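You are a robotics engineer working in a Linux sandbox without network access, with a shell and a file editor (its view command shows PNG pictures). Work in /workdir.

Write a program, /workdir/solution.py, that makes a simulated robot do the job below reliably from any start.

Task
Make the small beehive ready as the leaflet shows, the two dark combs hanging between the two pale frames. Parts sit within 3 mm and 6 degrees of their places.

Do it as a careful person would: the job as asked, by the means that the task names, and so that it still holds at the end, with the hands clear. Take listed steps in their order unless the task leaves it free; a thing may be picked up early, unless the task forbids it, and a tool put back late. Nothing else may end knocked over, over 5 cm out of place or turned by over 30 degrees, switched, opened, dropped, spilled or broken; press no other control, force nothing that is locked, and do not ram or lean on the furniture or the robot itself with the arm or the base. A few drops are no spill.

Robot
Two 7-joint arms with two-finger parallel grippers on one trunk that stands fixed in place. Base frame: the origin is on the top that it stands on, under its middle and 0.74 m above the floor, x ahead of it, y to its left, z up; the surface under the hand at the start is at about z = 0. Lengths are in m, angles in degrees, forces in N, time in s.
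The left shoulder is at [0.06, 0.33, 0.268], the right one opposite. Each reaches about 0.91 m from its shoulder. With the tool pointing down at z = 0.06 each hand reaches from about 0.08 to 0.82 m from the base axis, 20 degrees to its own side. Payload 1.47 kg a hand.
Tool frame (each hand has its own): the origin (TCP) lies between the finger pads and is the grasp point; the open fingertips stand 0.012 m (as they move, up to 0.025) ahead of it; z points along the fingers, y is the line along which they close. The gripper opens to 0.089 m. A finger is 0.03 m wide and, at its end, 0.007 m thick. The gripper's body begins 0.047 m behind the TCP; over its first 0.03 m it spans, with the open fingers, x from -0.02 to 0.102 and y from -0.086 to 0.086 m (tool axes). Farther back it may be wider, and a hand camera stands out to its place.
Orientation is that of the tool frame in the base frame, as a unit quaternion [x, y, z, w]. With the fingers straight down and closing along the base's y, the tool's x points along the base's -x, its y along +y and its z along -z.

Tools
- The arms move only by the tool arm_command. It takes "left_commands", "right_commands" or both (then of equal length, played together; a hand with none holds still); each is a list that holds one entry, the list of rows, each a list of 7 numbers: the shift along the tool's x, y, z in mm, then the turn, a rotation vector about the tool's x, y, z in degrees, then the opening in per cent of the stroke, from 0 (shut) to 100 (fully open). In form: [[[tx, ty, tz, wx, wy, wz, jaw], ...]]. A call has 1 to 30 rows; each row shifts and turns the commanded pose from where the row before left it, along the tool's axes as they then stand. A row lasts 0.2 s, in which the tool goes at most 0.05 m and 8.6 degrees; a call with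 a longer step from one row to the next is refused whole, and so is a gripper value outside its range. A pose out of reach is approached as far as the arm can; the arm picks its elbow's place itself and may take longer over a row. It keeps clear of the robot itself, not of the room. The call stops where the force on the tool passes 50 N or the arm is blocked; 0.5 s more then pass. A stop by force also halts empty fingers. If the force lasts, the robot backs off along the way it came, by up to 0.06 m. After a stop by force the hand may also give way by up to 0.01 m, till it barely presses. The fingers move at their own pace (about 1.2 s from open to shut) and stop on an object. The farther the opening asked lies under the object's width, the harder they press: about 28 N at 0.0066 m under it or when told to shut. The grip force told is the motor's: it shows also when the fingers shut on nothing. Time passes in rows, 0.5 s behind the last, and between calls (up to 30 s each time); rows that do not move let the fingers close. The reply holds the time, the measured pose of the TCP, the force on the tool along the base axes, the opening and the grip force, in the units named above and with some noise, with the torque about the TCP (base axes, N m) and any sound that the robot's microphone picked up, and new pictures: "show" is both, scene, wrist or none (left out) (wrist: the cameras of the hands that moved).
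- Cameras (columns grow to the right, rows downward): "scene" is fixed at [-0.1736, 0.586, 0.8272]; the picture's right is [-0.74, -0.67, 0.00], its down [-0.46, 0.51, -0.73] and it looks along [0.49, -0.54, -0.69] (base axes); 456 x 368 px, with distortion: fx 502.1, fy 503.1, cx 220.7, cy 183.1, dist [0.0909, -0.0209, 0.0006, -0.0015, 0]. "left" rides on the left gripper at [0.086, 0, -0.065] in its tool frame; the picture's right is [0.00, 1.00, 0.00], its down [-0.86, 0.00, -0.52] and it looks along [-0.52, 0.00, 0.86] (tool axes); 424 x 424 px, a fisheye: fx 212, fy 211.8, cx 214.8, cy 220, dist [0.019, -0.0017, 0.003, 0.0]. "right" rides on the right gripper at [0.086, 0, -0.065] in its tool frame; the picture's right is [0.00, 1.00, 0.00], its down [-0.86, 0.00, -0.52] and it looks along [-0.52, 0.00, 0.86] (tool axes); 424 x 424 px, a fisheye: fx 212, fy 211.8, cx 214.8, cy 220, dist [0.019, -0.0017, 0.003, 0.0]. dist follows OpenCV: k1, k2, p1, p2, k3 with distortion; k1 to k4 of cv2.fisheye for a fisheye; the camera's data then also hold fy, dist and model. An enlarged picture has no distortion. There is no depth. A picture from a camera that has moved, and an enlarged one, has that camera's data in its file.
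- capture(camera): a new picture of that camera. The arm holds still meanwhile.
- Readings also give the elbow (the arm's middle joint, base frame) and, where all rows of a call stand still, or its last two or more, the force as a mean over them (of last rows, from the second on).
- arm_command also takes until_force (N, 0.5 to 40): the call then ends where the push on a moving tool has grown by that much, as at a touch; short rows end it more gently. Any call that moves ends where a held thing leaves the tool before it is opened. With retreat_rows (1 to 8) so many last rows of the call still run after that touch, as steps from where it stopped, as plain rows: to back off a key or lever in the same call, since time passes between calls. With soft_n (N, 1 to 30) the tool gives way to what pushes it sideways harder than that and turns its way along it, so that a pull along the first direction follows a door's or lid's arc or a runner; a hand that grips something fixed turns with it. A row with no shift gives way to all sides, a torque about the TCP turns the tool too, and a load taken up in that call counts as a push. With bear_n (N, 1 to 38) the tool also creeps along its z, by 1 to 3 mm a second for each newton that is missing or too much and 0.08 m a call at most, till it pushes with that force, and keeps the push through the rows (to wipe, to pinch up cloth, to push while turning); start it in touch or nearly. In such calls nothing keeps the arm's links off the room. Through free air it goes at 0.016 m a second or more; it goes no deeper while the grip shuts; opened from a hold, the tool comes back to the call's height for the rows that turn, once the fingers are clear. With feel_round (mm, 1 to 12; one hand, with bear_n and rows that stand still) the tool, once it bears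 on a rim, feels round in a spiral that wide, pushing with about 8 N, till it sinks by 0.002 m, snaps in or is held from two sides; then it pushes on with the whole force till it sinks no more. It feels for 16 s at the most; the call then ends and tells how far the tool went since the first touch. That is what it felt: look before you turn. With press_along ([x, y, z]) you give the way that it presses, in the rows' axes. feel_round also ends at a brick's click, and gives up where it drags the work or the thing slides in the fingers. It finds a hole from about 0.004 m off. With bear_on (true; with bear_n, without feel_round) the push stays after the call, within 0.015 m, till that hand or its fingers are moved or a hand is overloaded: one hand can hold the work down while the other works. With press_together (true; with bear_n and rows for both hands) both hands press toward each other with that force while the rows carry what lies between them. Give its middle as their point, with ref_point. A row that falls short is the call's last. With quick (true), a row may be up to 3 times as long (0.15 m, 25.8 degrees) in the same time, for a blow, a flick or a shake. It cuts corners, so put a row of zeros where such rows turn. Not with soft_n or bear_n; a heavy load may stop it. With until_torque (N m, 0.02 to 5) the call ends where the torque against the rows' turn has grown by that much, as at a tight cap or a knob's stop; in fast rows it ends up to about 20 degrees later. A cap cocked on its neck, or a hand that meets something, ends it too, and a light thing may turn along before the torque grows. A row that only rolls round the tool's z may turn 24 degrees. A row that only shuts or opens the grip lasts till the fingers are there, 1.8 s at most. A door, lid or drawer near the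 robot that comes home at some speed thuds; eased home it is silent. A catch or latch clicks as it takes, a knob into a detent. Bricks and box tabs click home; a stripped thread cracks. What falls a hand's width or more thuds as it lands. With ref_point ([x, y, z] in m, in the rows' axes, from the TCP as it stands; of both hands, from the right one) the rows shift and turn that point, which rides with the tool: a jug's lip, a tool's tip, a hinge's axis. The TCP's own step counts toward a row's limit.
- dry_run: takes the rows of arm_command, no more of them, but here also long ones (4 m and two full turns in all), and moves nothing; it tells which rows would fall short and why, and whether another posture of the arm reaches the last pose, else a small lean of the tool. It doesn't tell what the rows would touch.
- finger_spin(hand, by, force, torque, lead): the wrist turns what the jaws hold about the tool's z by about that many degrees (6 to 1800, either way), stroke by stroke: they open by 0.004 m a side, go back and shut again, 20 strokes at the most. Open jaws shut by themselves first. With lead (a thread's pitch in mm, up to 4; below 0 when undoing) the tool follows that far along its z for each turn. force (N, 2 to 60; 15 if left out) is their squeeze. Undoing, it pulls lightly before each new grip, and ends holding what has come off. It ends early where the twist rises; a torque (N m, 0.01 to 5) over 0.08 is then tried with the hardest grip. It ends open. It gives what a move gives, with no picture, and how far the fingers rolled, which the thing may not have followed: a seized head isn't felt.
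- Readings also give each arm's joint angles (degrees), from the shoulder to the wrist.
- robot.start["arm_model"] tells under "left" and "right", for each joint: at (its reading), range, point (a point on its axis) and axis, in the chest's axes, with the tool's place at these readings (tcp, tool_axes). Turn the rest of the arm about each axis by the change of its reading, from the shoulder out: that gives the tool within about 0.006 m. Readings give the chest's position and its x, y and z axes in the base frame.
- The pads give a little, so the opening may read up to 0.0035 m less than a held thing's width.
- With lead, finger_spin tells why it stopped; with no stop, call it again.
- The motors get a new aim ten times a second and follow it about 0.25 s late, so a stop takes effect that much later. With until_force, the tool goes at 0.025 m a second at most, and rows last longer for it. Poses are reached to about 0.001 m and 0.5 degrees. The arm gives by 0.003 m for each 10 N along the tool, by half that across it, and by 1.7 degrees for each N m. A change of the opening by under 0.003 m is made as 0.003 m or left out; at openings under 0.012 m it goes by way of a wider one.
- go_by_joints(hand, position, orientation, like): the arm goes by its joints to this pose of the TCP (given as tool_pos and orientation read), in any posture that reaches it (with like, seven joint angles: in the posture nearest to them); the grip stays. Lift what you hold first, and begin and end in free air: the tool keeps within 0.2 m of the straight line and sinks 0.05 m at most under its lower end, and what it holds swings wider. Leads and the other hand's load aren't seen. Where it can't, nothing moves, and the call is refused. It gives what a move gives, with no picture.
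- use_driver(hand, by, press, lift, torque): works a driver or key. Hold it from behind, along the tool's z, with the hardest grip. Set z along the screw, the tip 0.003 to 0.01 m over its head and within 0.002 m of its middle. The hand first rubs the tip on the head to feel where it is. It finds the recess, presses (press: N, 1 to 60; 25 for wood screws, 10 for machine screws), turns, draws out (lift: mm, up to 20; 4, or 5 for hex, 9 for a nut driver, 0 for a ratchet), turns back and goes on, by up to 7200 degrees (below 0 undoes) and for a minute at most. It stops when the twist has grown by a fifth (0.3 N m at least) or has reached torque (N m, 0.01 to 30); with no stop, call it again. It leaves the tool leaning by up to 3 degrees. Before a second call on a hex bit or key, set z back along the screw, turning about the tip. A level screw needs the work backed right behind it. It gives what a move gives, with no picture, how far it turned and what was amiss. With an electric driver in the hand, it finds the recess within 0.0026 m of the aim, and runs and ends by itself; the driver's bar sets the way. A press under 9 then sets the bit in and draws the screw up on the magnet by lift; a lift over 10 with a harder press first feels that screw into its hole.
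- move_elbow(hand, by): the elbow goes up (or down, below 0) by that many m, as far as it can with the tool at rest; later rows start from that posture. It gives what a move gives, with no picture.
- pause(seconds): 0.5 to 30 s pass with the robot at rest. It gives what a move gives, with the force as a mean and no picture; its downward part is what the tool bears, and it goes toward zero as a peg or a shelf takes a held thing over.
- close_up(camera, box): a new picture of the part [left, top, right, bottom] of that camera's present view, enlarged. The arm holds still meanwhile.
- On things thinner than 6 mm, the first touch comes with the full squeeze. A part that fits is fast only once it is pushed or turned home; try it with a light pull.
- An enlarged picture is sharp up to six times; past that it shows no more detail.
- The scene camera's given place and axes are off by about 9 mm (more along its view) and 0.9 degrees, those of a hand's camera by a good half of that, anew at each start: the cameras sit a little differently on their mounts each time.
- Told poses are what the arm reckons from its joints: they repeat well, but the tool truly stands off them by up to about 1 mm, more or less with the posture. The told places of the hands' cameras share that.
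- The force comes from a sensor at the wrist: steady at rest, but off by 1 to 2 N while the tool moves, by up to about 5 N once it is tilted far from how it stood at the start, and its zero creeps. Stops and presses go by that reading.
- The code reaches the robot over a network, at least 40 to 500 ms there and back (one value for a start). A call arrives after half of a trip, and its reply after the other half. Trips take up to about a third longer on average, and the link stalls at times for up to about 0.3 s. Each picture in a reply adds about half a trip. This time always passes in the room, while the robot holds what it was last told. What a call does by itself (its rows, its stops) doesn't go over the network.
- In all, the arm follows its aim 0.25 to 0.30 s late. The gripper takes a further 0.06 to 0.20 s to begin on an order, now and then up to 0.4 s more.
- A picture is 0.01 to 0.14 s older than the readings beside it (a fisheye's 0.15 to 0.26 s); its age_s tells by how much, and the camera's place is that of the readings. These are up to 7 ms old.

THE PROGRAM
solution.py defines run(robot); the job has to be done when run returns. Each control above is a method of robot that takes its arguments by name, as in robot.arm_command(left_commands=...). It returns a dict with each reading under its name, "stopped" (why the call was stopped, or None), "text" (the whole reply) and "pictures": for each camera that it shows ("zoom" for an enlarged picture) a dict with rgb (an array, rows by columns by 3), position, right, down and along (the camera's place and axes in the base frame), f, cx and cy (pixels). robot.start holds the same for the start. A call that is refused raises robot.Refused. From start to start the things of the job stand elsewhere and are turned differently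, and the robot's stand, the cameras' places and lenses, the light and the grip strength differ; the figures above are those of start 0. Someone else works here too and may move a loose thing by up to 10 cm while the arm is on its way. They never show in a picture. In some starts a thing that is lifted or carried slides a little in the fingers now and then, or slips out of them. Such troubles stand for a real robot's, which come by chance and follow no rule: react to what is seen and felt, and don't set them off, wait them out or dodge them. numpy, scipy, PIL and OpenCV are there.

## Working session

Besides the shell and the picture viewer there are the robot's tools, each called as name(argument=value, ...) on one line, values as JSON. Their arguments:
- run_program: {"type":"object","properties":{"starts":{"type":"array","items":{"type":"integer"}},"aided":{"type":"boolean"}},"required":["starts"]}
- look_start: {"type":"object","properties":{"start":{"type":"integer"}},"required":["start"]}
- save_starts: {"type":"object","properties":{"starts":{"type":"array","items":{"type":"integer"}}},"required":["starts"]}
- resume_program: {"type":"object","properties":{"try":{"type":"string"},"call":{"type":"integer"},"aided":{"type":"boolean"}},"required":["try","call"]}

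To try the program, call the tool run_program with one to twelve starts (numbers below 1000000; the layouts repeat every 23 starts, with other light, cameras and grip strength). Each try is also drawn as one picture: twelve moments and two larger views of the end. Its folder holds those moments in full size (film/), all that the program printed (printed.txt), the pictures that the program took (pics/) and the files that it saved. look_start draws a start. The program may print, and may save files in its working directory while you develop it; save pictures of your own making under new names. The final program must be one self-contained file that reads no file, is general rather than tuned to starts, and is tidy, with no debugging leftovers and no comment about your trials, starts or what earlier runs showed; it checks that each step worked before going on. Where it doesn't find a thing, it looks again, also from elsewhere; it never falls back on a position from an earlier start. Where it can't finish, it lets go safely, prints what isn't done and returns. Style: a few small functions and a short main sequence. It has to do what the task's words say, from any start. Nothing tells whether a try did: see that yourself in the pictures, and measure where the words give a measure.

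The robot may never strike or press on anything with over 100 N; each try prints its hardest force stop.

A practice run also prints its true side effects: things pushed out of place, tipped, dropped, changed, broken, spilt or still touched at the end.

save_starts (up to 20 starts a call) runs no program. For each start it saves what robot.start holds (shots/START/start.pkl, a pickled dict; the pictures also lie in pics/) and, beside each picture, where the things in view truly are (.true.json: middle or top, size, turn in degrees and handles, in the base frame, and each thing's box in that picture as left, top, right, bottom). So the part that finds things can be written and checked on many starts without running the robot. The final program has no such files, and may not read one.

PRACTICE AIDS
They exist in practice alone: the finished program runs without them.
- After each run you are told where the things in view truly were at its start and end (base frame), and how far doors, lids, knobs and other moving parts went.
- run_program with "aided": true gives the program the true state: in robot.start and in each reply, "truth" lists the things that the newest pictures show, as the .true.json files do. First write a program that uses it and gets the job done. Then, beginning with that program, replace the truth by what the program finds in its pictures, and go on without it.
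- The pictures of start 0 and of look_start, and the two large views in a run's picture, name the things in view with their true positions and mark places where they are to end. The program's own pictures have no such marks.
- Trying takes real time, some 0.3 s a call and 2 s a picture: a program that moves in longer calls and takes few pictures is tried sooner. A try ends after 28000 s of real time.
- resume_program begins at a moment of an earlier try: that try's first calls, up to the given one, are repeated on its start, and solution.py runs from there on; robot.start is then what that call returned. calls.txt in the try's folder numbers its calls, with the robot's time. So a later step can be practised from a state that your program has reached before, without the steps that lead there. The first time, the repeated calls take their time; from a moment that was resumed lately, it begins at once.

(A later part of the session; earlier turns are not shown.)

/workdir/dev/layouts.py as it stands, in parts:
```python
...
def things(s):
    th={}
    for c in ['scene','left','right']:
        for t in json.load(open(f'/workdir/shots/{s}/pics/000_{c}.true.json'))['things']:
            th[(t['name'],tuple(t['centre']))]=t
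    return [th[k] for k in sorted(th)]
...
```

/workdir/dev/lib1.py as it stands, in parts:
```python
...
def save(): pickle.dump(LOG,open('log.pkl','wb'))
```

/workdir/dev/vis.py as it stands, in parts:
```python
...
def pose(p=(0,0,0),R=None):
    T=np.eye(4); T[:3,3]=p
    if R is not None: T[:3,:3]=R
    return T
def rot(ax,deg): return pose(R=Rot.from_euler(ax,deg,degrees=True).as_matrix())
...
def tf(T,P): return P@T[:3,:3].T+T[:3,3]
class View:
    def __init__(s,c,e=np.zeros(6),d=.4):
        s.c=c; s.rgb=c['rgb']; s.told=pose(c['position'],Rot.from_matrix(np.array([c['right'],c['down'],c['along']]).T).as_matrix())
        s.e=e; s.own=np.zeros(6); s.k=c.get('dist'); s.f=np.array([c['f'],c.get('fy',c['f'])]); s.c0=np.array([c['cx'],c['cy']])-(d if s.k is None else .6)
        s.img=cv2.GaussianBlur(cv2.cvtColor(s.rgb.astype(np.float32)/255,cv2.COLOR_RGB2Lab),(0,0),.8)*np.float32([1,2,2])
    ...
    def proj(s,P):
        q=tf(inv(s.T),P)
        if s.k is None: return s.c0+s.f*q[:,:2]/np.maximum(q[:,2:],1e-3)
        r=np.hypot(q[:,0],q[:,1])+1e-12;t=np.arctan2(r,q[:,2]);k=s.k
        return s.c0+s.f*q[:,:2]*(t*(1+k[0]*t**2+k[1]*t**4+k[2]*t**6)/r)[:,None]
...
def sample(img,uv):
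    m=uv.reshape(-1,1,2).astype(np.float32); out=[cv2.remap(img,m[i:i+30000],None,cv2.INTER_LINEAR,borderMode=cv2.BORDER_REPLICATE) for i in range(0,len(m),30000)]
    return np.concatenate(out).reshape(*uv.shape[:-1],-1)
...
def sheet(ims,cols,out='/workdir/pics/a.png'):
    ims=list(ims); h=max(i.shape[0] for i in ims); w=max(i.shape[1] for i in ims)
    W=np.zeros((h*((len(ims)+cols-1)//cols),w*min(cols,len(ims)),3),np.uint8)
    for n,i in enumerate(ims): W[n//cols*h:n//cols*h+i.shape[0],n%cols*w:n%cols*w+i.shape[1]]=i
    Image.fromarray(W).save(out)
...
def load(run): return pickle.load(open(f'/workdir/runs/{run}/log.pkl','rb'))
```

```bash
cd /workdir/dev; cat > data.py <<'E'
import glob,pickle,json,numpy as np
from layouts import things
RUNS={int(r.split('start')[1])%23:r for r in sorted(glob.glob('/workdir/runs/01[012]_start*'))}
def survey(s): return pickle.load(open(RUNS[s]+'/log.pkl','rb'))
def truth(s):
    out=[]
    for t in [t for c in survey(s) for t in c['truth'] or []]+things(s):
        if not any(o['name']==t['name'] and np.linalg.norm(np.subtract(o['centre'],t['centre']))<.01 for o in out): out.append(t)
    return out
if __name__=='__main__':
    from vis import sheet
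    import cv2
    for s in range(23): print(s,len(truth(s)),[(t['name'],t['centre'][:2],t['yaw']) for t in truth(s) if t['name'] in('leaflet','honey crock','cage holder','frame holder')])
    ims=[]
    for s in range(23):
        im=survey(s)[3 if s%2 else 7]['rgb'][:250,30:400].copy(); cv2.putText(im,str(s),(5,20),0,.7,(255,255,255),2); ims.append(im)
    sheet(ims,5)
E
python3 data.py
```

```text
0 17 [('cage holder', [0.282, -0.445], -90.0), ('frame holder', [0.265, 0.313], -96.0), ('leaflet', [0.637, 0.069], -81.0)]
1 17 [('frame holder', [0.255, 0.374], -67.0), ('leaflet', [0.653, 0.35], -85.0), ('cage holder', [0.282, -0.245], -90.0)]
2 17 [('cage holder', [0.232, -0.695], -90.0), ('frame holder', [0.219, 0.067], -93.0), ('leaflet', [0.596, -0.22], -94.0)]
3 17 [('cage holder', [0.282, -0.645], -90.0), ('frame holder', [0.21, 0.033], -72.0), ('leaflet', [0.661, -0.141], -91.0)]
4 18 [('frame holder', [0.247, 0.431], -102.0), ('leaflet', [0.641, 0.219], -83.0), ('cage holder', [0.232, -0.295], -90.0), ('honey crock', [0.63, -0.3], -90.0)]
5 17 [('cage holder', [0.268, -0.673], -82.0), ('frame holder', [0.289, 0.098], -86.0), ('leaflet', [0.615, -0.161], -78.0)]
6 17 [('frame holder', [0.293, 0.365], -92.0), ('leaflet', [0.665, 0.116], -91.0), ('cage holder', [0.282, -0.345], -90.0)]
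7 18 [('frame holder', [0.28, 0.48], -90.0), ('leaflet', [0.672, 0.304], -83.0), ('cage holder', [0.282, -0.245], -90.0), ('honey crock', [0.68, -0.25], -90.0)]
8 17 [('cage holder', [0.282, -0.445], -90.0), ('frame holder', [0.304, 0.257], -103.0), ('leaflet', [0.643, 0.099], -89.0)]
9 17 [('cage holder', [0.282, -0.645], -90.0), ('leaflet', [0.674, -0.074], -100.0), ('frame holder', [0.153, 0.072], -97.0)]
10 17 [('cage holder', [0.282, -0.645], -90.0), ('frame holder', [0.197, 0.061], -74.0), ('leaflet', [0.689, -0.191], -90.0)]
11 17 [('frame holder', [0.255, 0.376], -77.0), ('leaflet', [0.651, 0.187], -88.0), ('cage holder', [0.282, -0.345], -90.0)]
12 17 [('frame holder', [0.332, 0.396], -87.0), ('leaflet', [0.649, 0.236], -89.0), ('cage holder', [0.282, -0.345], -90.0)]
13 17 [('frame holder', [0.256, 0.42], -73.0), ('leaflet', [0.672, 0.176], -89.0), ('cage holder', [0.282, -0.345], -90.0)]
14 17 [('frame holder', [0.288, 0.39], -114.0), ('leaflet', [0.655, 0.192], -93.0), ('cage holder', [0.297, -0.264], -81.0)]
15 17 [('cage holder', [0.232, -0.595], -90.0), ('leaflet', [0.586, -0.06], -79.0), ('frame holder', [0.253, 0.12], -85.0)]
16 17 [('cage holder', [0.282, -0.495], -90.0), ('frame holder', [0.234, 0.219], -82.0), ('leaflet', [0.615, 0.058], -89.0)]
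17 17 [('cage holder', [0.232, -0.695], -90.0), ('frame holder', [0.154, 0.023], -74.0), ('leaflet', [0.621, -0.192], -92.0)]
18 17 [('cage holder', [0.232, -0.695], -90.0), ('frame holder', [0.26, 0.024], -93.0), ('leaflet', [0.601, -0.208], -88.0)]
19 17 [('cage holder', [0.282, -0.545], -90.0), ('frame holder', [0.266, 0.161], -91.0), ('leaflet', [0.664, 0.04], -82.0)]
20 17 [('cage holder', [0.282, -0.645], -90.0), ('frame holder', [0.296, 0.104], -83.0), ('leaflet', [0.668, -0.105], -87.0)]
21 17 [('frame holder', [0.363, 0.524], -86.0), ('leaflet', [0.681, 0.302], -84.0), ('cage holder', [0.282, -0.245], -90.0)]
22 17 [('frame holder', [0.256, 0.508], -117.0), ('leaflet', [0.688, 0.274], -95.0), ('cage holder', [0.282, -0.245], -90.0)]
```

View /workdir/pics/a.png

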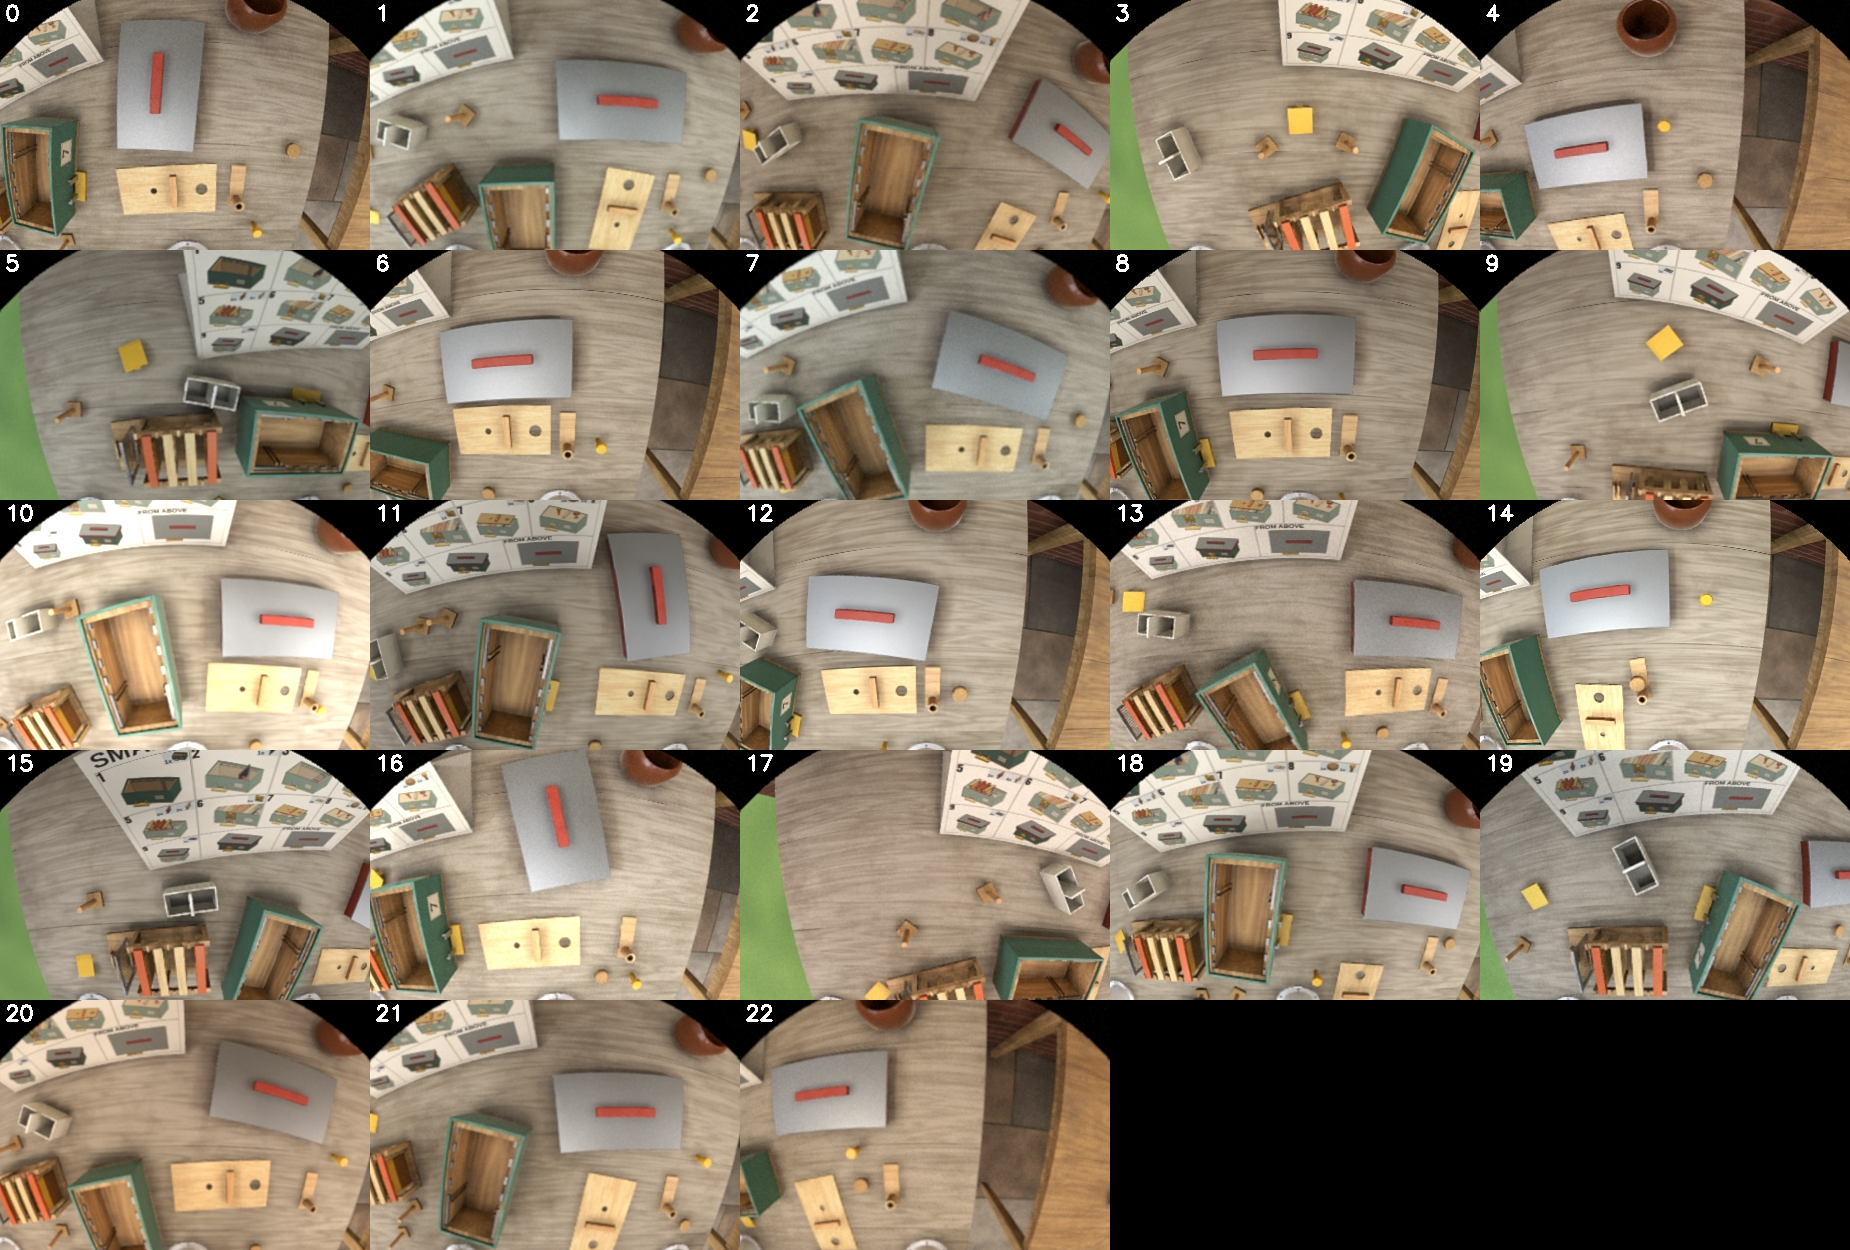

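```bash
cd /workdir/dev; cat > col.py <<'E'
from vis import *
from data import *
np.set_printoptions(linewidth=200,suppress=True,precision=2)
def TT(t): return pose([*t['centre'][:2],0])@rot('z',t['yaw'])
pts={'green':('hive box',[(x,s*65+14.5,120) for x in(-80,0,80) for s in(1,-1)]),'landing':('hive box',[(x,-88+14.5,11) for x in(-60,-40,-20)]),
'comb':('comb frame',[(0,y,106) for y in(-30,0,30)]),'pale':('foundation frame',[(0,y,106) for y in(-30,0,30)]),'slide':('entrance slide',[(0,0,13)]),
'cell':('feeder trough',[(0,25,69),(0,-25,69)]),'float':('cork float',[(x,y,10) for x in(-12,12) for y in(-12,12)]),'stem':('cork float',[(0,0,86)]),'crown':('crown board',[(x,y,8) for x in(-80,50) for y in(-35,35)]),
'cage':('queen cage',[(0,0,52)]),'bung':('feed bung',[(0,0,19)]),'roof':('hive roof',[(x,y,37) for x in(-90,90) for y in(-45,45)]),'handle':('hive roof',[(x,0,57) for x in(-30,0,30)]),
'strip':('cage holder',[(0,0,8),(0,20,8)]),'paper':('leaflet',[(x,-96+h*.51,h) for x in(-200,-70,70,200) for h in(4,8)])}
S={k:[] for k in pts}
G=np.stack(np.meshgrid(np.arange(.05,.55,.01),np.arange(-.35,.35,.01),[0.]),-1).reshape(-1,3)
for s in range(23):
    L=survey(s);tr=truth(s); V=[View(c) for c in L]; tab={}
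    for h in('left','right'):
        px=[]
        for v in V:
            if v.c['hand']==h:
                uv=v.proj(G); ok=(np.hypot(*(uv-212).T)<195)&(uv[:,1]<260); px.append(sample(v.rgb.astype(np.float32),uv[ok]))
        px=np.concatenate(px); m=np.median(px,0)
        for _ in range(5):
            d=np.log((px+5)/(m+5)); d=np.abs(d-d.mean(1,keepdims=True)*.8).sum(1); m=np.median(px[d<np.median(d)],0)
        tab[h]=m
    print(s,tab['left'],tab['right'])
    for k,(name,P) in pts.items():
        f={'left':[],'right':[]}
        for t in tr:
            if t['name']==name:
                for v in V:
                    uv=v.proj(tf(TT(t),np.array(P)/1000)); ok=(np.hypot(*(uv-[214,120]).T)<115)
                    if ok.any():
                        l=np.log(sample(v.rgb.astype(np.float32),uv[ok])/tab[v.c['hand']]+.1)-np.log(1.1)
                        f[v.c['hand']].append(np.c_[l.mean(1),l[:,0]-l[:,1],l[:,1]-l[:,2]])
        for h in f:
            if f[h]: S[k].append(np.median(np.concatenate(f[h]),0))
for k in S: print(k.ljust(8),len(S[k]),*np.percentile(S[k],[3,20,50,80,97],axis=0).T)
E
python3 col.py
```

```text
0 [136.81 135.4  124.22] [155.5  141.91 123.14]
1 [154.22 147.49 129.89] [173.59 157.8  137.38]
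2 [156.92 138.39 121.16] [147.77 131.72 111.16]
3 [175.41 157.5  133.87] [161.02 145.59 123.07]
4 [172.06 154.6  133.36] [166.83 149.72 130.99]
5 [140.37 134.64 122.  ] [151.71 144.94 131.09]
6 [224.91 205.91 177.85] [169.29 155.53 136.45]
7 [166.13 160.9  144.82] [159.84 155.88 140.71]
8 [151.47 150.59 136.43] [148.06 135.08 116.16]
9 [165.4  149.89 130.37] [174.09 156.56 132.21]
10 [170.42 155.04 134.5 ] [225.48 206.13 179.78]
11 [152.13 140.75 123.82] [170.29 156.27 136.5 ]
12 [164.54 135.89 112.8 ] [169.69 156.74 137.37]
13 [152.7  137.8  119.54] [165.43 143.82 121.56]
14 [172.63 155.46 133.  ] [194.74 182.22 160.63]
15 [150.17 138.59 123.21] [185.16 166.5  145.96]
16 [150.91 139.82 125.19] [190.42 174.72 153.28]
17 [175.53 154.8  133.92] [155.57 143.28 126.15]
18 [155.   145.81 134.56] [155.71 144.05 127.08]
19 [156.66 148.66 135.75] [158.75 147.72 131.06]
20 [166.   141.5  118.72] [161.17 139.   115.21]
21 [176.52 157.87 134.53] [170.66 157.31 137.25]
22 [152.29 140.56 122.01] [180.92 157.75 130.9 ]
green    40 [-0.63 -0.32 -0.18 -0.1  -0.01] [-0.34 -0.29 -0.24 -0.12  0.04] [-0.    0.    0.02  0.05  0.09]
landing  36 [-0.64 -0.33 -0.2  -0.12 -0.01] [-0.12  0.1   0.12  0.14  0.26] [0.1  0.17 0.46 0.57 0.63]
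comb     34 [-0.26 -0.2  -0.11 -0.04 -0.  ] [0.37 0.45 0.48 0.51 0.54] [0.18 0.2  0.23 0.25 0.27]
pale     33 [0.09 0.2  0.27 0.33 0.36] [-0.08  0.01  0.04  0.06  0.09] [0.1  0.13 0.15 0.17 0.18]
slide    28 [-0.12 -0.05  0.05  0.11  0.22] [-0.06  0.07  0.1   0.13  0.17] [0.37 0.6  0.68 0.78 0.84]
cell     32 [-0.97 -0.81 -0.68 -0.58 -0.41] [-0.05 -0.03 -0.02 -0.01  0.  ] [-0.05 -0.03 -0.01  0.01  0.04]
float    37 [-0.35 -0.27 -0.17 -0.12 -0.07] [0.08 0.12 0.13 0.14 0.15] [0.12 0.18 0.21 0.23 0.24]
stem     36 [-0.24 -0.09  0.01  0.11  0.26] [-0.01  0.05  0.12  0.14  0.17] [0.02 0.06 0.16 0.2  0.23]
crown    33 [0.11 0.2  0.25 0.28 0.32] [-0.08  0.02  0.05  0.07  0.08] [0.11 0.14 0.15 0.16 0.17]
cage     24 [-0.16 -0.03  0.06  0.13  0.2 ] [-0.05  0.04  0.08  0.12  0.16] [0.32 0.52 0.66 0.76 0.87]
bung     25 [-0.14 -0.06  0.    0.05  0.09] [0.08 0.13 0.13 0.14 0.15] [0.22 0.23 0.24 0.26 0.26]
roof     33 [-0.12 -0.05 -0.01  0.07  0.11] [-0.08 -0.07 -0.06 -0.06 -0.05] [-0.12 -0.11 -0.1  -0.09 -0.08]
handle   32 [-0.48 -0.44 -0.39 -0.3  -0.21] [0.25 0.5  0.63 0.65 0.7 ] [-0.07  0.    0.03  0.05  0.07]
strip    23 [0.05 0.12 0.17 0.19 0.26] [-0.    0.09  0.1   0.1   0.12] [0.14 0.15 0.16 0.17 0.18]
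paper    46 [-0.23 -0.1   0.15  0.25  0.31] [-0.04 -0.04 -0.03 -0.02  0.01] [-0.07 -0.06 -0.05 -0.03  0.  ]
```

```bash
cd /workdir/dev; python3 -c "
from vis import *
L=load('009_start0'); print([c['tag'] for c in L])
L6=[c for c in load('006_start0') if not c.get('model')]; print([c['tag'] for c in L6])
a=[c['rgb'] for c in L if c['tag'] in('holder','excl')]
b=[c['rgb'] for c in L6 if c['tag'] in('bung','crown','cage')]
sheet([a[0],a[1],a[2],a[3],b[0],b[3],b[4],b[-1]],4)"
```

```text
['holder', 'holder', 'holder', 'holder', 'holder', 'holder', 'excl', 'excl', 'excl', 'slide', 'slide', 'slide', 'slide', 'float', 'float', 'float', 'trough', 'trough', 'trough', 'trough', 'grip', 'grip', 'grip', 'grip', 'own', 'grip', 'grip']
['hive', 'hive', 'hive', 'hive', 'hive', 'hive', 'hive', 'hive', 'hive', 'entr', 'entr', 'entr', 'entr', 'crown', 'crown', 'crown', 'roof', 'roof', 'roof', 'bung', 'bung', 'bung', 'cage', 'cage', 'cage']
```

View /workdir/pics/a.png

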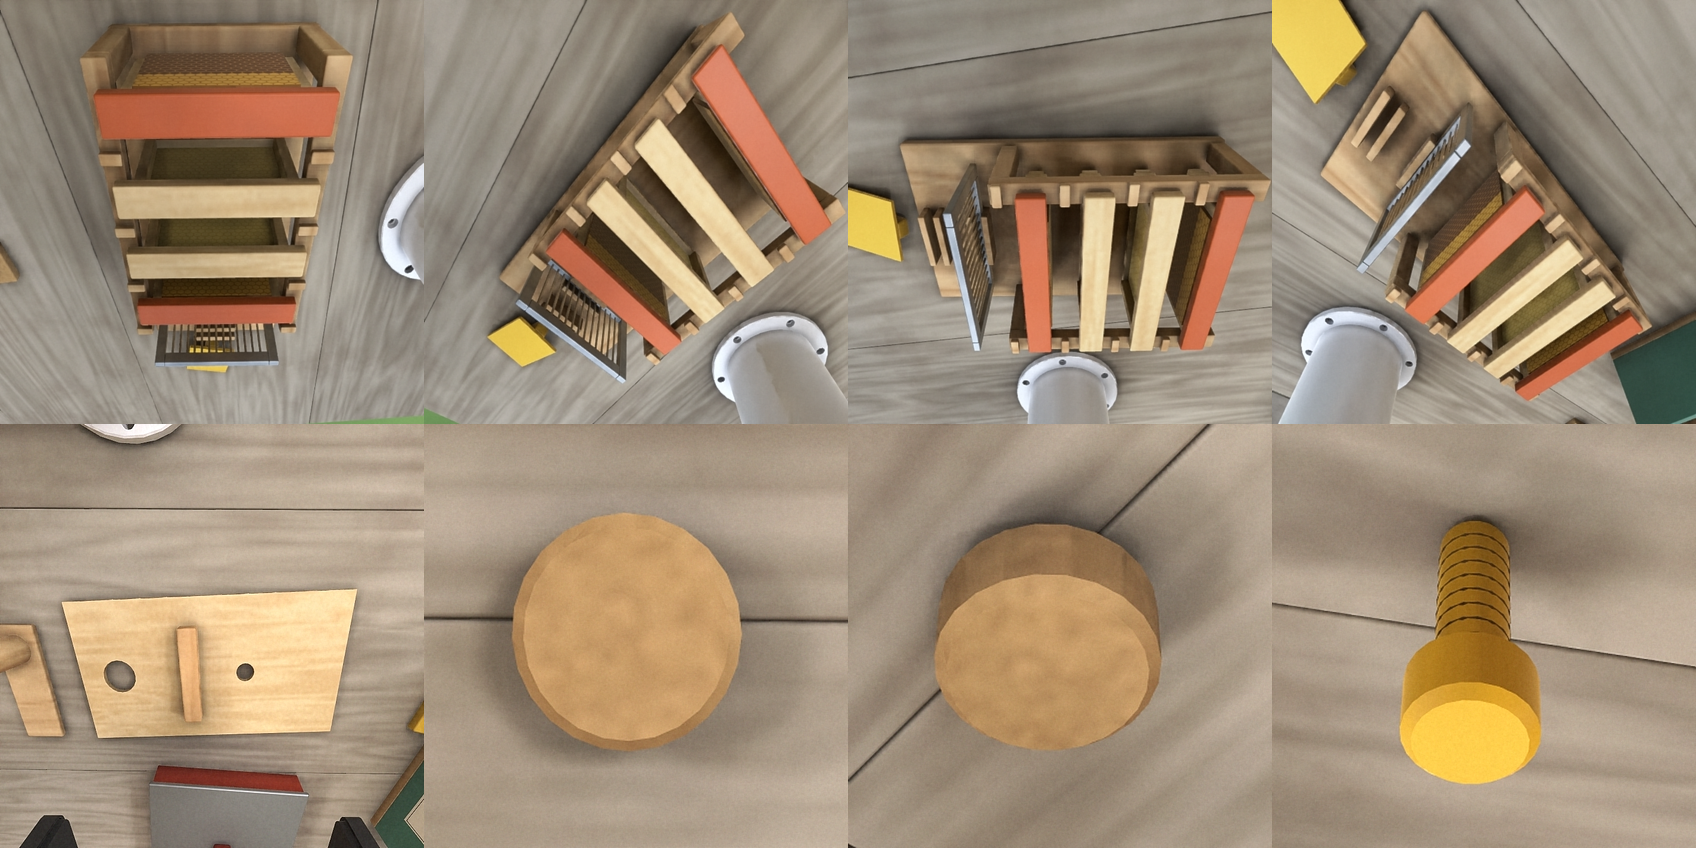

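```bash
mkdir -p /workdir/src; cd /workdir/src; cat > a_geometry.py <<'E'
"""Assemble the small beehive in the order of its leaflet.

Every thing is a small solid model. It is found by its colours in the hand cameras' pictures
and then fitted to their edges. Lengths are in mm, angles in degrees, poses are 4 x 4 matrices.
"""
from itertools import product

import cv2
import numpy as np
from scipy.optimize import least_squares
from scipy.spatial.transform import Rotation

inv = np.linalg.inv
norm = np.linalg.norm


# ---------------------------------------------------------------- geometry

def pose(position=(0, 0, 0), axes=np.eye(3)):
    T = np.eye(4)
    T[:3, :3], T[:3, 3] = axes, position
    return T


def shift(x=0, y=0, z=0):
    return pose((x, y, z))


def twist(step):
    """The pose of a shift and a rotation vector."""
    return pose(step[:3], Rotation.from_rotvec(step[3:], degrees=True).as_matrix())


def turn(axis, angle):
    return twist(angle * np.eye(6)[3 + "xyz".index(axis)])


def between(A, B):
    """The shift and the rotation vector that lead from A to B, in A's axes."""
    T = inv(A) @ B
    return np.r_[T[:3, 3], Rotation.from_matrix(T[:3, :3]).as_rotvec(degrees=True)]


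def apply(T, points):
    return np.asarray(points) @ T[:3, :3].T + T[:3, 3]


def box(x, y, z, colour=None, edges="tbs", T=np.eye(4)):
    """A block between limits (one number means plus and minus). Of its top, bottom and side
    edges those named show in pictures; colour is that of its top."""
    (x0, x1), (y0, y1) = (sorted(v) if np.ndim(v) else (-v, v) for v in (x, y))
    return np.array([[x0, y0], [x1, y0], [x1, y1], [x0, y1]], float), z, colour, edges, T


def disc(radius, z, colour=None, edges="tbs", x=0, y=0):
    angles = np.linspace(0, 2 * np.pi, 20, endpoint=False)
    return np.c_[np.cos(angles), np.sin(angles)] * radius + (x, y), z, colour, edges, np.eye(4)


class Shape:
    """A set of upright prisms: their planes, and points along their edges."""

    def __init__(self, *solids, step=3):
        self.solids, planes, samples = solids, [], []
        up = np.array([0, 0, 1.0])
        for outline, (z0, z1), _, edges, T in solids:
            R = T[:3, :3]
            low, high = (np.c_[outline, np.full(len(outline), z)] for z in (z0, z1))
            sides = np.roll(low, -1, 0) - low
            normals = np.cross(sides, up) / norm(sides, axis=1)[:, None]
            planes.append(np.r_[np.c_[normals, -(normals * low).sum(1)],
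                                [[*up, -z1], [*-up, z0]]] @ inv(T))
            for i, normal in enumerate(normals):
                for kind, first, way, other in (("t", high[i], sides[i], up),
                                                ("b", low[i], sides[i], -up),
                                                ("s", low[i], high[i] - low[i], normals[i - 1])):
                    count = max(1, round(norm(way) / step))
                    samples += [[*apply(T, first + way * (k + 0.5) / count), *R @ way / norm(way),
                                 *R @ normal, *R @ other, kind in edges] for k in range(count)]
        self.first = np.cumsum([0] + [len(p) for p in planes[:-1]])
        self.planes = np.concatenate(planes)
        self.points, self.ways, self.left, self.right, shown = np.split(np.array(samples),
                                                                        [3, 6, 9, 12], axis=1)
        self.shown = shown[:, 0] > 0
        self.low, self.high = self.points.min(0), self.points.max(0)
        self.middle = (self.low + self.high) / 2
        self.radius = norm(self.high - self.middle)

    def heights(self, points):
        return points @ self.planes[:, :3].T + self.planes[:, 3]

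    def distance(self, points):
        """About how far each point lies outside."""
        return np.maximum.reduceat(self.heights(points), self.first, axis=1).min(1)

    def hides(self, eye, points):
        """Which points the shape hides from the eye."""
        here, there = self.heights(points) + 0.2, self.heights(eye) + 0.2
        part = here / (here - there + 1e-9)
        enter = np.maximum.reduceat(np.where(here > there, part, 0), self.first, axis=1)
        leave = np.minimum.reduceat(np.where(here <= there, part, 1), self.first, axis=1)
        return (np.maximum(enter, 0) < leave).any(1)

    def facing(self, eye):
        """The edge points that face the eye; of round sides only the outline."""
        left, right = (((eye - self.points) * n).sum(1) > 0 for n in (self.left, self.right))
        sharp = (self.left * self.right).sum(1) < 0.5
        return np.flatnonzero(self.shown & np.where(sharp, left | right, left != right))


class Thing:
    def __init__(self, name, shape, T=None):
        self.name, self.shape, self.T = name, shape, T

    @property
    def middle(self):
        return apply(self.T, self.shape.middle)

    def hides(self, eye, points):
        back = inv(self.T)
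        return self.shape.hides(apply(back, eye), apply(back, points))

    def distance(self, points):
        return self.shape.distance(apply(inv(self.T), points))

E
cat > b_models.py <<'E'

# ---------------------------------------------------------------- the things

SIDES = (1, -1)
FRAME_PLACES = (23, -13, -49, -85)
HOLDER_PLACES = (100, 60, 20, -20)

HIVE = Shape(
    *[solid for s in SIDES for solid in (
        box(123, (s * 62.2, s * 68), (12.5, 120), "green"),
        box((s * 117.3, s * 123), 62.2, (12.5, 120), "green"),
        box((s * 107.2, s * 117.3), 58.1, (12, 112)),
        box(117.3, (s * 58.1, s * 62.2), (12, 112)),
        box(107.2, (s * 52.2, s * 58.1), (12, 100.5)),
        *[box(x, (s * 52.3, s * 57.7), (100.5, 106.8))
          for x in ((33.3, 107), (-2.7, 12.5), (-38.7, -23.5), (-74.7, -59.5), (-107, -95.5))],
        *[box(x, (s * 46.5, s * 52.2), (12, 99.5)) for x in ((39.9, 44.7), (51.3, 56.1))],
        box((-40 + s * 26.3, -40 + s * 32), (-76.5, -68), (11.5, 49.5)),
        box((-40 + s * 19.1, -40 + s * 26.3), (-76.5, -73.7), (11.5, 49.5)))],
    box(123, 68, (0, 12.5), edges="s"),
    box((-80, 0), (-97, -68), (0, 11.5), "yellow"), step=4)

HOLDER_SOLIDS = (
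    box(120, 63.7, (0, 12)),
    *[solid for s in SIDES for solid in (
        box((-44, 120), (s * 50.5, s * 62), (86, 96)),
        *[box((x - 5, x + 5), (s * 50.5, s * 62), (12, 86), edges="") for x in (-39, 115)],
        *[box((x - 3, x + 3), (s * 50.5, s * 63), (96, 101), edges="") for x in (-40, 0, 40, 80)],
        *[box((x + s * 3.6, x + s * 8.3), 19.7, (12, 34)) for x in (-104.8, -67.5)])])
HOLDER = Shape(*HOLDER_SOLIDS, step=4)
FULL_HOLDER = Shape(*HOLDER_SOLIDS, box((-70, -65), 51, (12, 110)),
                    *[box((x - 9.5, x + 9.5), 57, (96, 106), "comb pale") for x in HOLDER_PLACES],
                    *[box((x - 4, x + 4), 48, (18, 96), edges="") for x in HOLDER_PLACES], step=4)


def frame_shape(half_width, colour):
    return Shape(box(half_width, 57, (78, 88), colour), box(6, 48, (0, 78)))


COMB, FOUNDATION = frame_shape(10, "comb"), frame_shape(9, "pale")
EXCLUDER = Shape(box(2.5, 51, (90.4, 98), "metal"), box(2.5, 51, (0, 90.4), edges="bs"))
TROUGH = Shape(
    *[solid for s in SIDES for solid in (
        box((s * 21.1, s * 23.4), 50, (0, 69.5)),
        box(21.1, (s * 47.7, s * 50), (0, 69.5), edges="t"))],
    box(20.5, 2.4, (2, 97)), box(23.4, 50, (0, 2.3), edges="b"))
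FLOAT = Shape(box(18.8, 18.8, (0, 10), "cork"), disc(6, (10, 89), "cork"), step=2)
SLIDE = Shape(box(25, (-4, 0), (0, 60)), box(7.3, (-18, -4), (40, 60)), step=2)
CROWN = Shape(box(116, 61, (0, 8), "pale"), box((11, 25), 41, (8, 23)),
              disc(13.5, (8, 8.01), edges="t", x=81.5), disc(8, (8, 8.01), edges="t", x=-31))
BUNG = Shape(disc(12.5, (0, 5.5)), disc(18, (5.5, 17.7)), disc(16, (17.7, 20), "cork", "t"), step=2)
CAGE = Shape(disc(7, (0, 38)), disc(12, (38, 52)), disc(10, (52, 54), "yellow", "t"), step=2)
ROOF = Shape(box(135, 80, (35, 37), "metal"), box(133, 78, (0, 35)), box(59, 9.5, (37, 57), "red"), step=4)
E
cat > c_vision.py <<'E'

# ---------------------------------------------------------------- seeing

# Brightness, red over green and green over blue, as logarithms against the table: mean and spread.
COLOURS = {
    "green": ((-0.25, -0.28, 0.02), (0.45, 0.11, 0.10)),
    "yellow": ((0.00, 0.10, 0.68), (0.35, 0.12, 0.22)),
    "comb": ((-0.11, 0.48, 0.23), (0.30, 0.13, 0.10)),
    "red": ((-0.39, 0.63, 0.03), (0.30, 0.18, 0.10)),
    "pale": ((0.27, 0.03, 0.15), (0.17, 0.08, 0.06)),
    "cork": ((-0.10, 0.13, 0.22), (0.22, 0.06, 0.07)),
    "metal": ((0.00, -0.06, -0.10), (0.30, 0.05, 0.05)),
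    "shade": ((-0.75, -0.02, -0.01), (0.30, 0.06, 0.07)),
    "paper": ((0.20, -0.03, -0.05), (0.30, 0.04, 0.04)),
}
CELL = 3
GRID = np.stack(np.meshgrid(np.arange(-90, 800, CELL), np.arange(-960, 880, CELL), [0],
                            indexing="ij"), -1)[:, :, 0]


def sample(image, pixels):
    return cv2.remap(image, pixels.astype(np.float32), None, cv2.INTER_LINEAR,
                     borderMode=cv2.BORDER_REPLICATE)


def likeness(tint, colours):
    return np.max([np.exp(-0.5 * (((tint - COLOURS[c][0]) / COLOURS[c][1]) ** 2).sum(-1))
                   for c in colours.split()], axis=0)


class Camera:
    """What is learnt of a hand camera: how it truly sits, and how it sees the table."""

    def __init__(self):
        self.mount, self.table = np.eye(4), None


class View:
    """One picture, with the hand as it then stood."""

    def __init__(self, picture, camera, hand):
        self.rgb, self.camera, self.hand = picture["rgb"], camera, hand
        axes = np.transpose([picture[k] for k in ("right", "down", "along")])
        self.told = pose(np.multiply(picture["position"], 1000), Rotation.from_matrix(axes).as_matrix())
        self.fisheye = picture["dist"] if picture.get("model") == "fisheye" else None
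        self.focal = np.array([picture["f"], picture.get("fy", picture["f"])])
        self.centre = np.array([picture["cx"], picture["cy"]]) - 0.5

    @property
    def T(self):
        return self.told @ self.camera.mount

    @cached_property
    def tint(self):
        logs = np.log((cv2.GaussianBlur(self.rgb.astype(np.float32), (0, 0), 0.7)
                       / self.camera.table + 0.1) / 1.1)
        return np.float32(logs @ [[1 / 3, 1, 0], [1 / 3, -1, 1], [1 / 3, 0, -1]])

    def project(self, points):
        local = apply(inv(self.T), points)
        flat, depth = local[..., :2], local[..., 2:]
        if self.fisheye is None:
            return self.centre + self.focal * flat / np.maximum(depth, 1)
        off = norm(flat, axis=-1, keepdims=True) + 1e-9
        angle = np.arctan2(off, depth)
        bent = angle * np.polyval([*self.fisheye[::-1], 1], angle ** 2)
        return self.centre + self.focal * flat * bent / off

    def inside(self, pixels):
        middle = (np.array(self.rgb.shape[1::-1]) - 1) / 2
        inside = (abs(pixels - middle) < middle - 3).all(-1)
        if self.fisheye is not None:
            inside &= norm(pixels - self.centre, axis=-1) < 1.09 * self.focal[0]
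        return inside

    def uncovered(self, things):
        """A mask of the pixels that show neither the hand nor one of these things."""
        mask = np.ones(self.rgb.shape[:2], np.float32)
        for thing in (self.hand, *things):
            for outline, heights, _, _, T in thing.shape.solids:
                if heights[1] > 13 or thing is self.hand:
                    ring = np.linspace(outline, np.roll(outline, 1, 0), 4).reshape(-1, 2)
                    points = apply(thing.T @ T, [(*p, z) for p in ring for z in heights])
                    pixels = self.project(points).clip(-2000, 2000).round().astype(np.int32)
                    cv2.fillConvexPoly(mask, cv2.convexHull(pixels), 0)
        return mask


def table_colour(views):
    """The commonest colour in the middle of the work place."""
    points = GRID[50:210:3, 200:440:3]
    pixels = np.concatenate([sample(v.rgb, at)[v.inside(at)] for v in views
                             for at in [v.project(points)]]) + 1.0
    colour = np.median(pixels, axis=0)
    for _ in range(5):
        logs = np.log(pixels / colour)
        apart = abs(logs - 0.8 * logs.mean(1, keepdims=True)).sum(1)
        colour = np.median(pixels[apart < np.median(apart)], axis=0)
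    return colour


def colour_map(views, masks, colour, z):
    """How much each place at this height looks like the colour, over all views."""
    points = GRID + (0, 0, z)
    total, weights = 0, 0.1
    for view, mask in zip(views, masks):
        pixels, rays = view.project(points), view.T[:3, 3] - points
        weight = view.inside(pixels) * sample(mask, pixels) * (rays[..., 2] / norm(rays, axis=-1)) ** 6
        total = total + weight * sample(np.float32(likeness(view.tint, colour)), pixels)
        weights = weights + weight
    return np.float32(total / weights)


def stencil(outlines, yaw, size):
    """A filter that answers to a colour inside the outlines and none of it just round them."""
    image = np.zeros((2 * size + 1,) * 2, np.uint8)
    for outline in outlines:
        cells = outline @ turn("z", yaw)[:2, :2].T / CELL + size
        cv2.fillConvexPoly(image, np.int32(cells[:, ::-1] * 16), 1, shift=4)
    ring = cv2.dilate(image, np.ones((7, 7), np.uint8)) - image
    return np.float32(image / image.sum() - ring / ring.sum())


def suggest(patches, views, known, yaws, count=6):
    """The likeliest places and headings of a pattern of level patches: (colour, height, outlines)."""
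    masks = [view.uncovered(known) for view in views]
    maps = [colour_map(views, masks, colour, z) for colour, z, _ in patches]
    size = int(max(norm(o, axis=1).max() for *_, outlines in patches for o in outlines) / CELL) + 5
    found = []
    for yaw in yaws:
        score = sum(cv2.filter2D(image, -1, stencil(outlines, yaw, size), borderType=cv2.BORDER_CONSTANT)
                    for image, (*_, outlines) in zip(maps, patches)) / len(patches)
        peaks = np.argwhere((score == cv2.dilate(score, np.ones((9, 9)))) & (score > 0.08))
        found += [(score[i, j], shift(*GRID[i, j]) @ turn("z", yaw)) for i, j in peaks]
    best = []
    for score, T in sorted(found, key=lambda f: -f[0]):
        if all(norm(step[:3]) > 20 or abs(step[5]) > 30 for _, B in best for step in [between(T, B)]):
            best.append((score, T))
            if len(best) == count:
                break
    return best


class Trace:
    """A thing's edge points that a view should show, and the picture's edges across them."""

    def __init__(self, thing, view, others):
        self.thing, self.view, shape = thing, view, thing.shape
        eye = view.T[:3, 3]
        seen = shape.facing(apply(inv(thing.T), eye))
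        seen = seen[view.inside(view.project(apply(thing.T, shape.points[seen])))]
        outside = apply(thing.T, shape.points + 0.3 * (shape.left + shape.right))
        for cover in (thing, view.hand, *others):
            seen = seen[~cover.hides(eye, outside[seen])]
        self.points = shape.points[seen]
        self.pixels = view.project(apply(thing.T, self.points))
        along = view.project(apply(thing.T, self.points + shape.ways[seen])) - self.pixels
        self.along = along / (norm(along, axis=1, keepdims=True) + 1e-9)
        self.across = self.along[:, ::-1] * (-1, 1)

    def offsets(self):
        """How far across its edge each point has come since the trace was made."""
        now = self.view.project(apply(self.thing.T, self.points))
        return ((now - self.pixels) * self.across).sum(1)

    def edges(self, reach):
        """Strength and place of the edges along each point's normal, by half pixels."""
        steps = np.arange(-2 * reach - 2, 2 * reach + 3) / 2
        line = self.pixels[:, None] + self.across[:, None] * steps[:, None]
        tint = sum(sample(self.view.tint, line + k * self.along[:, None]) for k in (-1.5, 0, 1.5)) / 3
        slope = norm((tint[:, 2:] - tint[:, :-2]) * (1, 1.5, 1.5), axis=2)
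        before, here, after = slope[:, :-2], slope[:, 1:-1], slope[:, 2:]
        strength = np.clip(here / 0.05 - 0.25, 0, 1) * ((here > before) & (here >= after))
        return strength, steps[2:-2] + (before - after) / np.minimum(before - 2 * here + after, -1e-6) / 4


def traces(thing, views, others):
    return [trace for view in views for trace in [Trace(thing, view, others)] if len(trace.points)]


def linearise(place, state, marks):
    """How the marks' offsets change with each entry of the state."""
    columns = []
    for nudge in np.eye(len(state)) * 0.01:
        place(state + nudge)
        columns.append(np.concatenate([mark.offsets() for mark in marks]) / 0.01)
    place(state)
    return np.array(columns)


def search(marks, slopes):
    """The step, within about two units each way, that puts the most points on edges."""
    size = np.percentile(norm(slopes, axis=0), 80)
    reach = int(np.clip(2.5 * size, 4, 50))
    strength = np.float32(np.concatenate([mark.edges(reach)[0] for mark in marks]))
    rows = np.arange(0, len(strength), 1 + len(strength) // 700)
    draws, best = np.random.default_rng(0).normal(size=(3000, len(slopes))), 0
    for scale in (1, 0.35, 0.12):
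        blur = max(1.5, 0.35 * size * scale)
        soft = np.minimum(cv2.GaussianBlur(strength, (0, 1), blur) * 2.5 * blur, 1)
        steps = best + draws * scale
        columns = np.rint(2 * (steps @ slopes[:, rows] + reach)).astype(int).clip(0, 4 * reach)
        best = steps[np.argmax(soft[rows, columns].mean(1) - 0.004 * (steps ** 2).sum(1))]
    return best


def settle(marks, slopes, state, reach):
    """The step that draws the points to their nearest edges, and the share that then lies on one."""
    strength, places = (np.concatenate(a) for a in zip(*[mark.edges(reach) for mark in marks]))
    nearest = np.argmax(strength * np.exp(-(places / reach) ** 2), axis=1)
    strength, places = (a[np.arange(len(a)), nearest] for a in (strength, places))
    step = np.zeros(len(state))
    for _ in range(6):
        weights = strength / (1 + ((step @ slopes - places) / (reach / 4)) ** 2)
        step = np.linalg.solve(slopes * weights @ slopes.T + np.eye(len(state)),
                               slopes * weights @ places - state)
    return step, np.mean(strength * np.exp(-(step @ slopes - places) ** 2))


def fit(thing, views, spread, others=(), axes=None, searches=2, camera=None):
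    """Fit the thing's pose, and a camera's mount if given, to the views. The pose may be off by
    spread along and about axes (upright ones through its middle). Gives the share of edges met."""
    start, axes = thing.T, shift(*thing.middle) if axes is None else axes
    mount = camera and camera.mount
    others = [other for other in others if other is not thing and other.T is not None]

    def place(state):
        thing.T = axes @ twist(state[:6] * spread) @ inv(axes) @ start
        if camera:
            camera.mount = mount @ twist(state[6:] * (3, 3, 3, 0.5, 0.5, 0.5))

    state, share = np.zeros(12 if camera else 6), 0
    for stage, reach in enumerate([0] * searches + [3, 2, 2]):
        marks = traces(thing, views, others)
        if sum(len(mark.points) for mark in marks) < 12:
            return 0
        slopes = linearise(place, state, marks)
        if reach:
            step, share = settle(marks, slopes, state, reach)
        else:
            step = search(marks, slopes / 3 ** stage) / 3 ** stage
        state = state + step
        place(state)
    return share
E
sed -i 's/^from itertools import product/from functools import cached_property, lru_cache\nfrom itertools import product/' a_geometry.py
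cat > ../dev/core.py <<'E'
import glob,sys
for f in sorted(glob.glob('/workdir/src/[a-y]_*.py')): exec(compile(open(f).read(),f,'exec'))
np.set_printoptions(linewidth=200,suppress=True,precision=2)
from PIL import Image
def sheet(ims,cols,out='/workdir/pics/a.png'):
    ims=list(ims); h=max(i.shape[0] for i in ims); w=max(i.shape[1] for i in ims)
    W=np.zeros((h*((len(ims)+cols-1)//cols),w*min(cols,len(ims)),3),np.uint8)
    for n,i in enumerate(ims): W[n//cols*h:n//cols*h+i.shape[0],n%cols*w:n%cols*w+i.shape[1]]=i
    Image.fromarray(W).save(out)
def overlay(v,things,k=1.5,others=()):
    im=cv2.resize(v.rgb,None,fx=k,fy=k,interpolation=cv2.INTER_CUBIC)
    for t,c in zip(things,[(255,0,255),(0,255,255),(0,0,255)]*9):
        for p in (Trace(t,v,[o for o in (*things,*others) if o is not t]).pixels+.5)*k-.5: cv2.circle(im,tuple((p*16).astype(int)),10,c,-1,cv2.LINE_AA,4)
    return im
def show(T): return np.r_[T[:3,3],Rotation.from_matrix(T[:3,:3]).as_euler('ZYX',degrees=True)].round(2)
E
cat >> b_models.py <<'E'


def fingertip(gap):
    """How far the fingertips stand ahead of the tool's origin."""
    return np.sqrt(55 ** 2 - (gap / 2 - 9) ** 2) - 30


@lru_cache(maxsize=None)
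def gripper_shape(gap):
    tip, half = fingertip(gap), gap / 2
    return Shape(
        *[solid for s in SIDES for solid in (
            box(15, (s * half, s * (half + 7)), (tip - 40, tip)),
            box(8, (s * half, s * (half + 14)), (tip - 42, tip - 9)),
            box(15, (s * half, s * (half + 30)), (-47, tip - 42)),
            box(15, (s * half, s * (half + 52)), (-75, tip - 58)))],
        box((-20, 30), 50, (-100, -47)), box(37, 50, (-150, -100)), box((-56, -30), 17, (-122, -80)),
        box(46, 46, (-300, -150)), box((30, 115), 15, (-125, -90)), box((92, 115), 15, (-100, -66)), step=6)
E
cat > ../dev/t_crown.py <<'E'
from core import *
import pickle
L=[c for c in pickle.load(open('/workdir/runs/006_start0/log.pkl','rb')) if not c.get('model')]
cam=Camera(); cam.mount=twist([3.3,2.4,6,.444,-.09,-.384]); cam.table=np.array([165,150,135.])
def V(c):
    T=c['T'].copy(); T[:3,3]*=1000
    return View(c,cam,Thing('hand',gripper_shape(89),T))
vs=[V(c) for c in L if c['tag']=='crown']
t=Thing('crown',CROWN,shift(269,-279)@turn('z',-87))
import time; t0=time.time()
print(fit(t,vs,[5,5,0,0,0,3]),show(t.T),time.time()-t0)
sheet([overlay(v,[t]) for v in vs],3)
E
cd ../dev; python3 t_crown.py
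```

```text
Traceback (most recent call last):
  File "/workdir/dev/t_crown.py", line 8, in <module>
    vs=[V(c) for c in L if c['tag']=='crown']
        ~^^^
  File "/workdir/dev/t_crown.py", line 6, in V
    T=c['T'].copy(); T[:3,3]*=1000
      ~^^^^^
KeyError: 'T'
```

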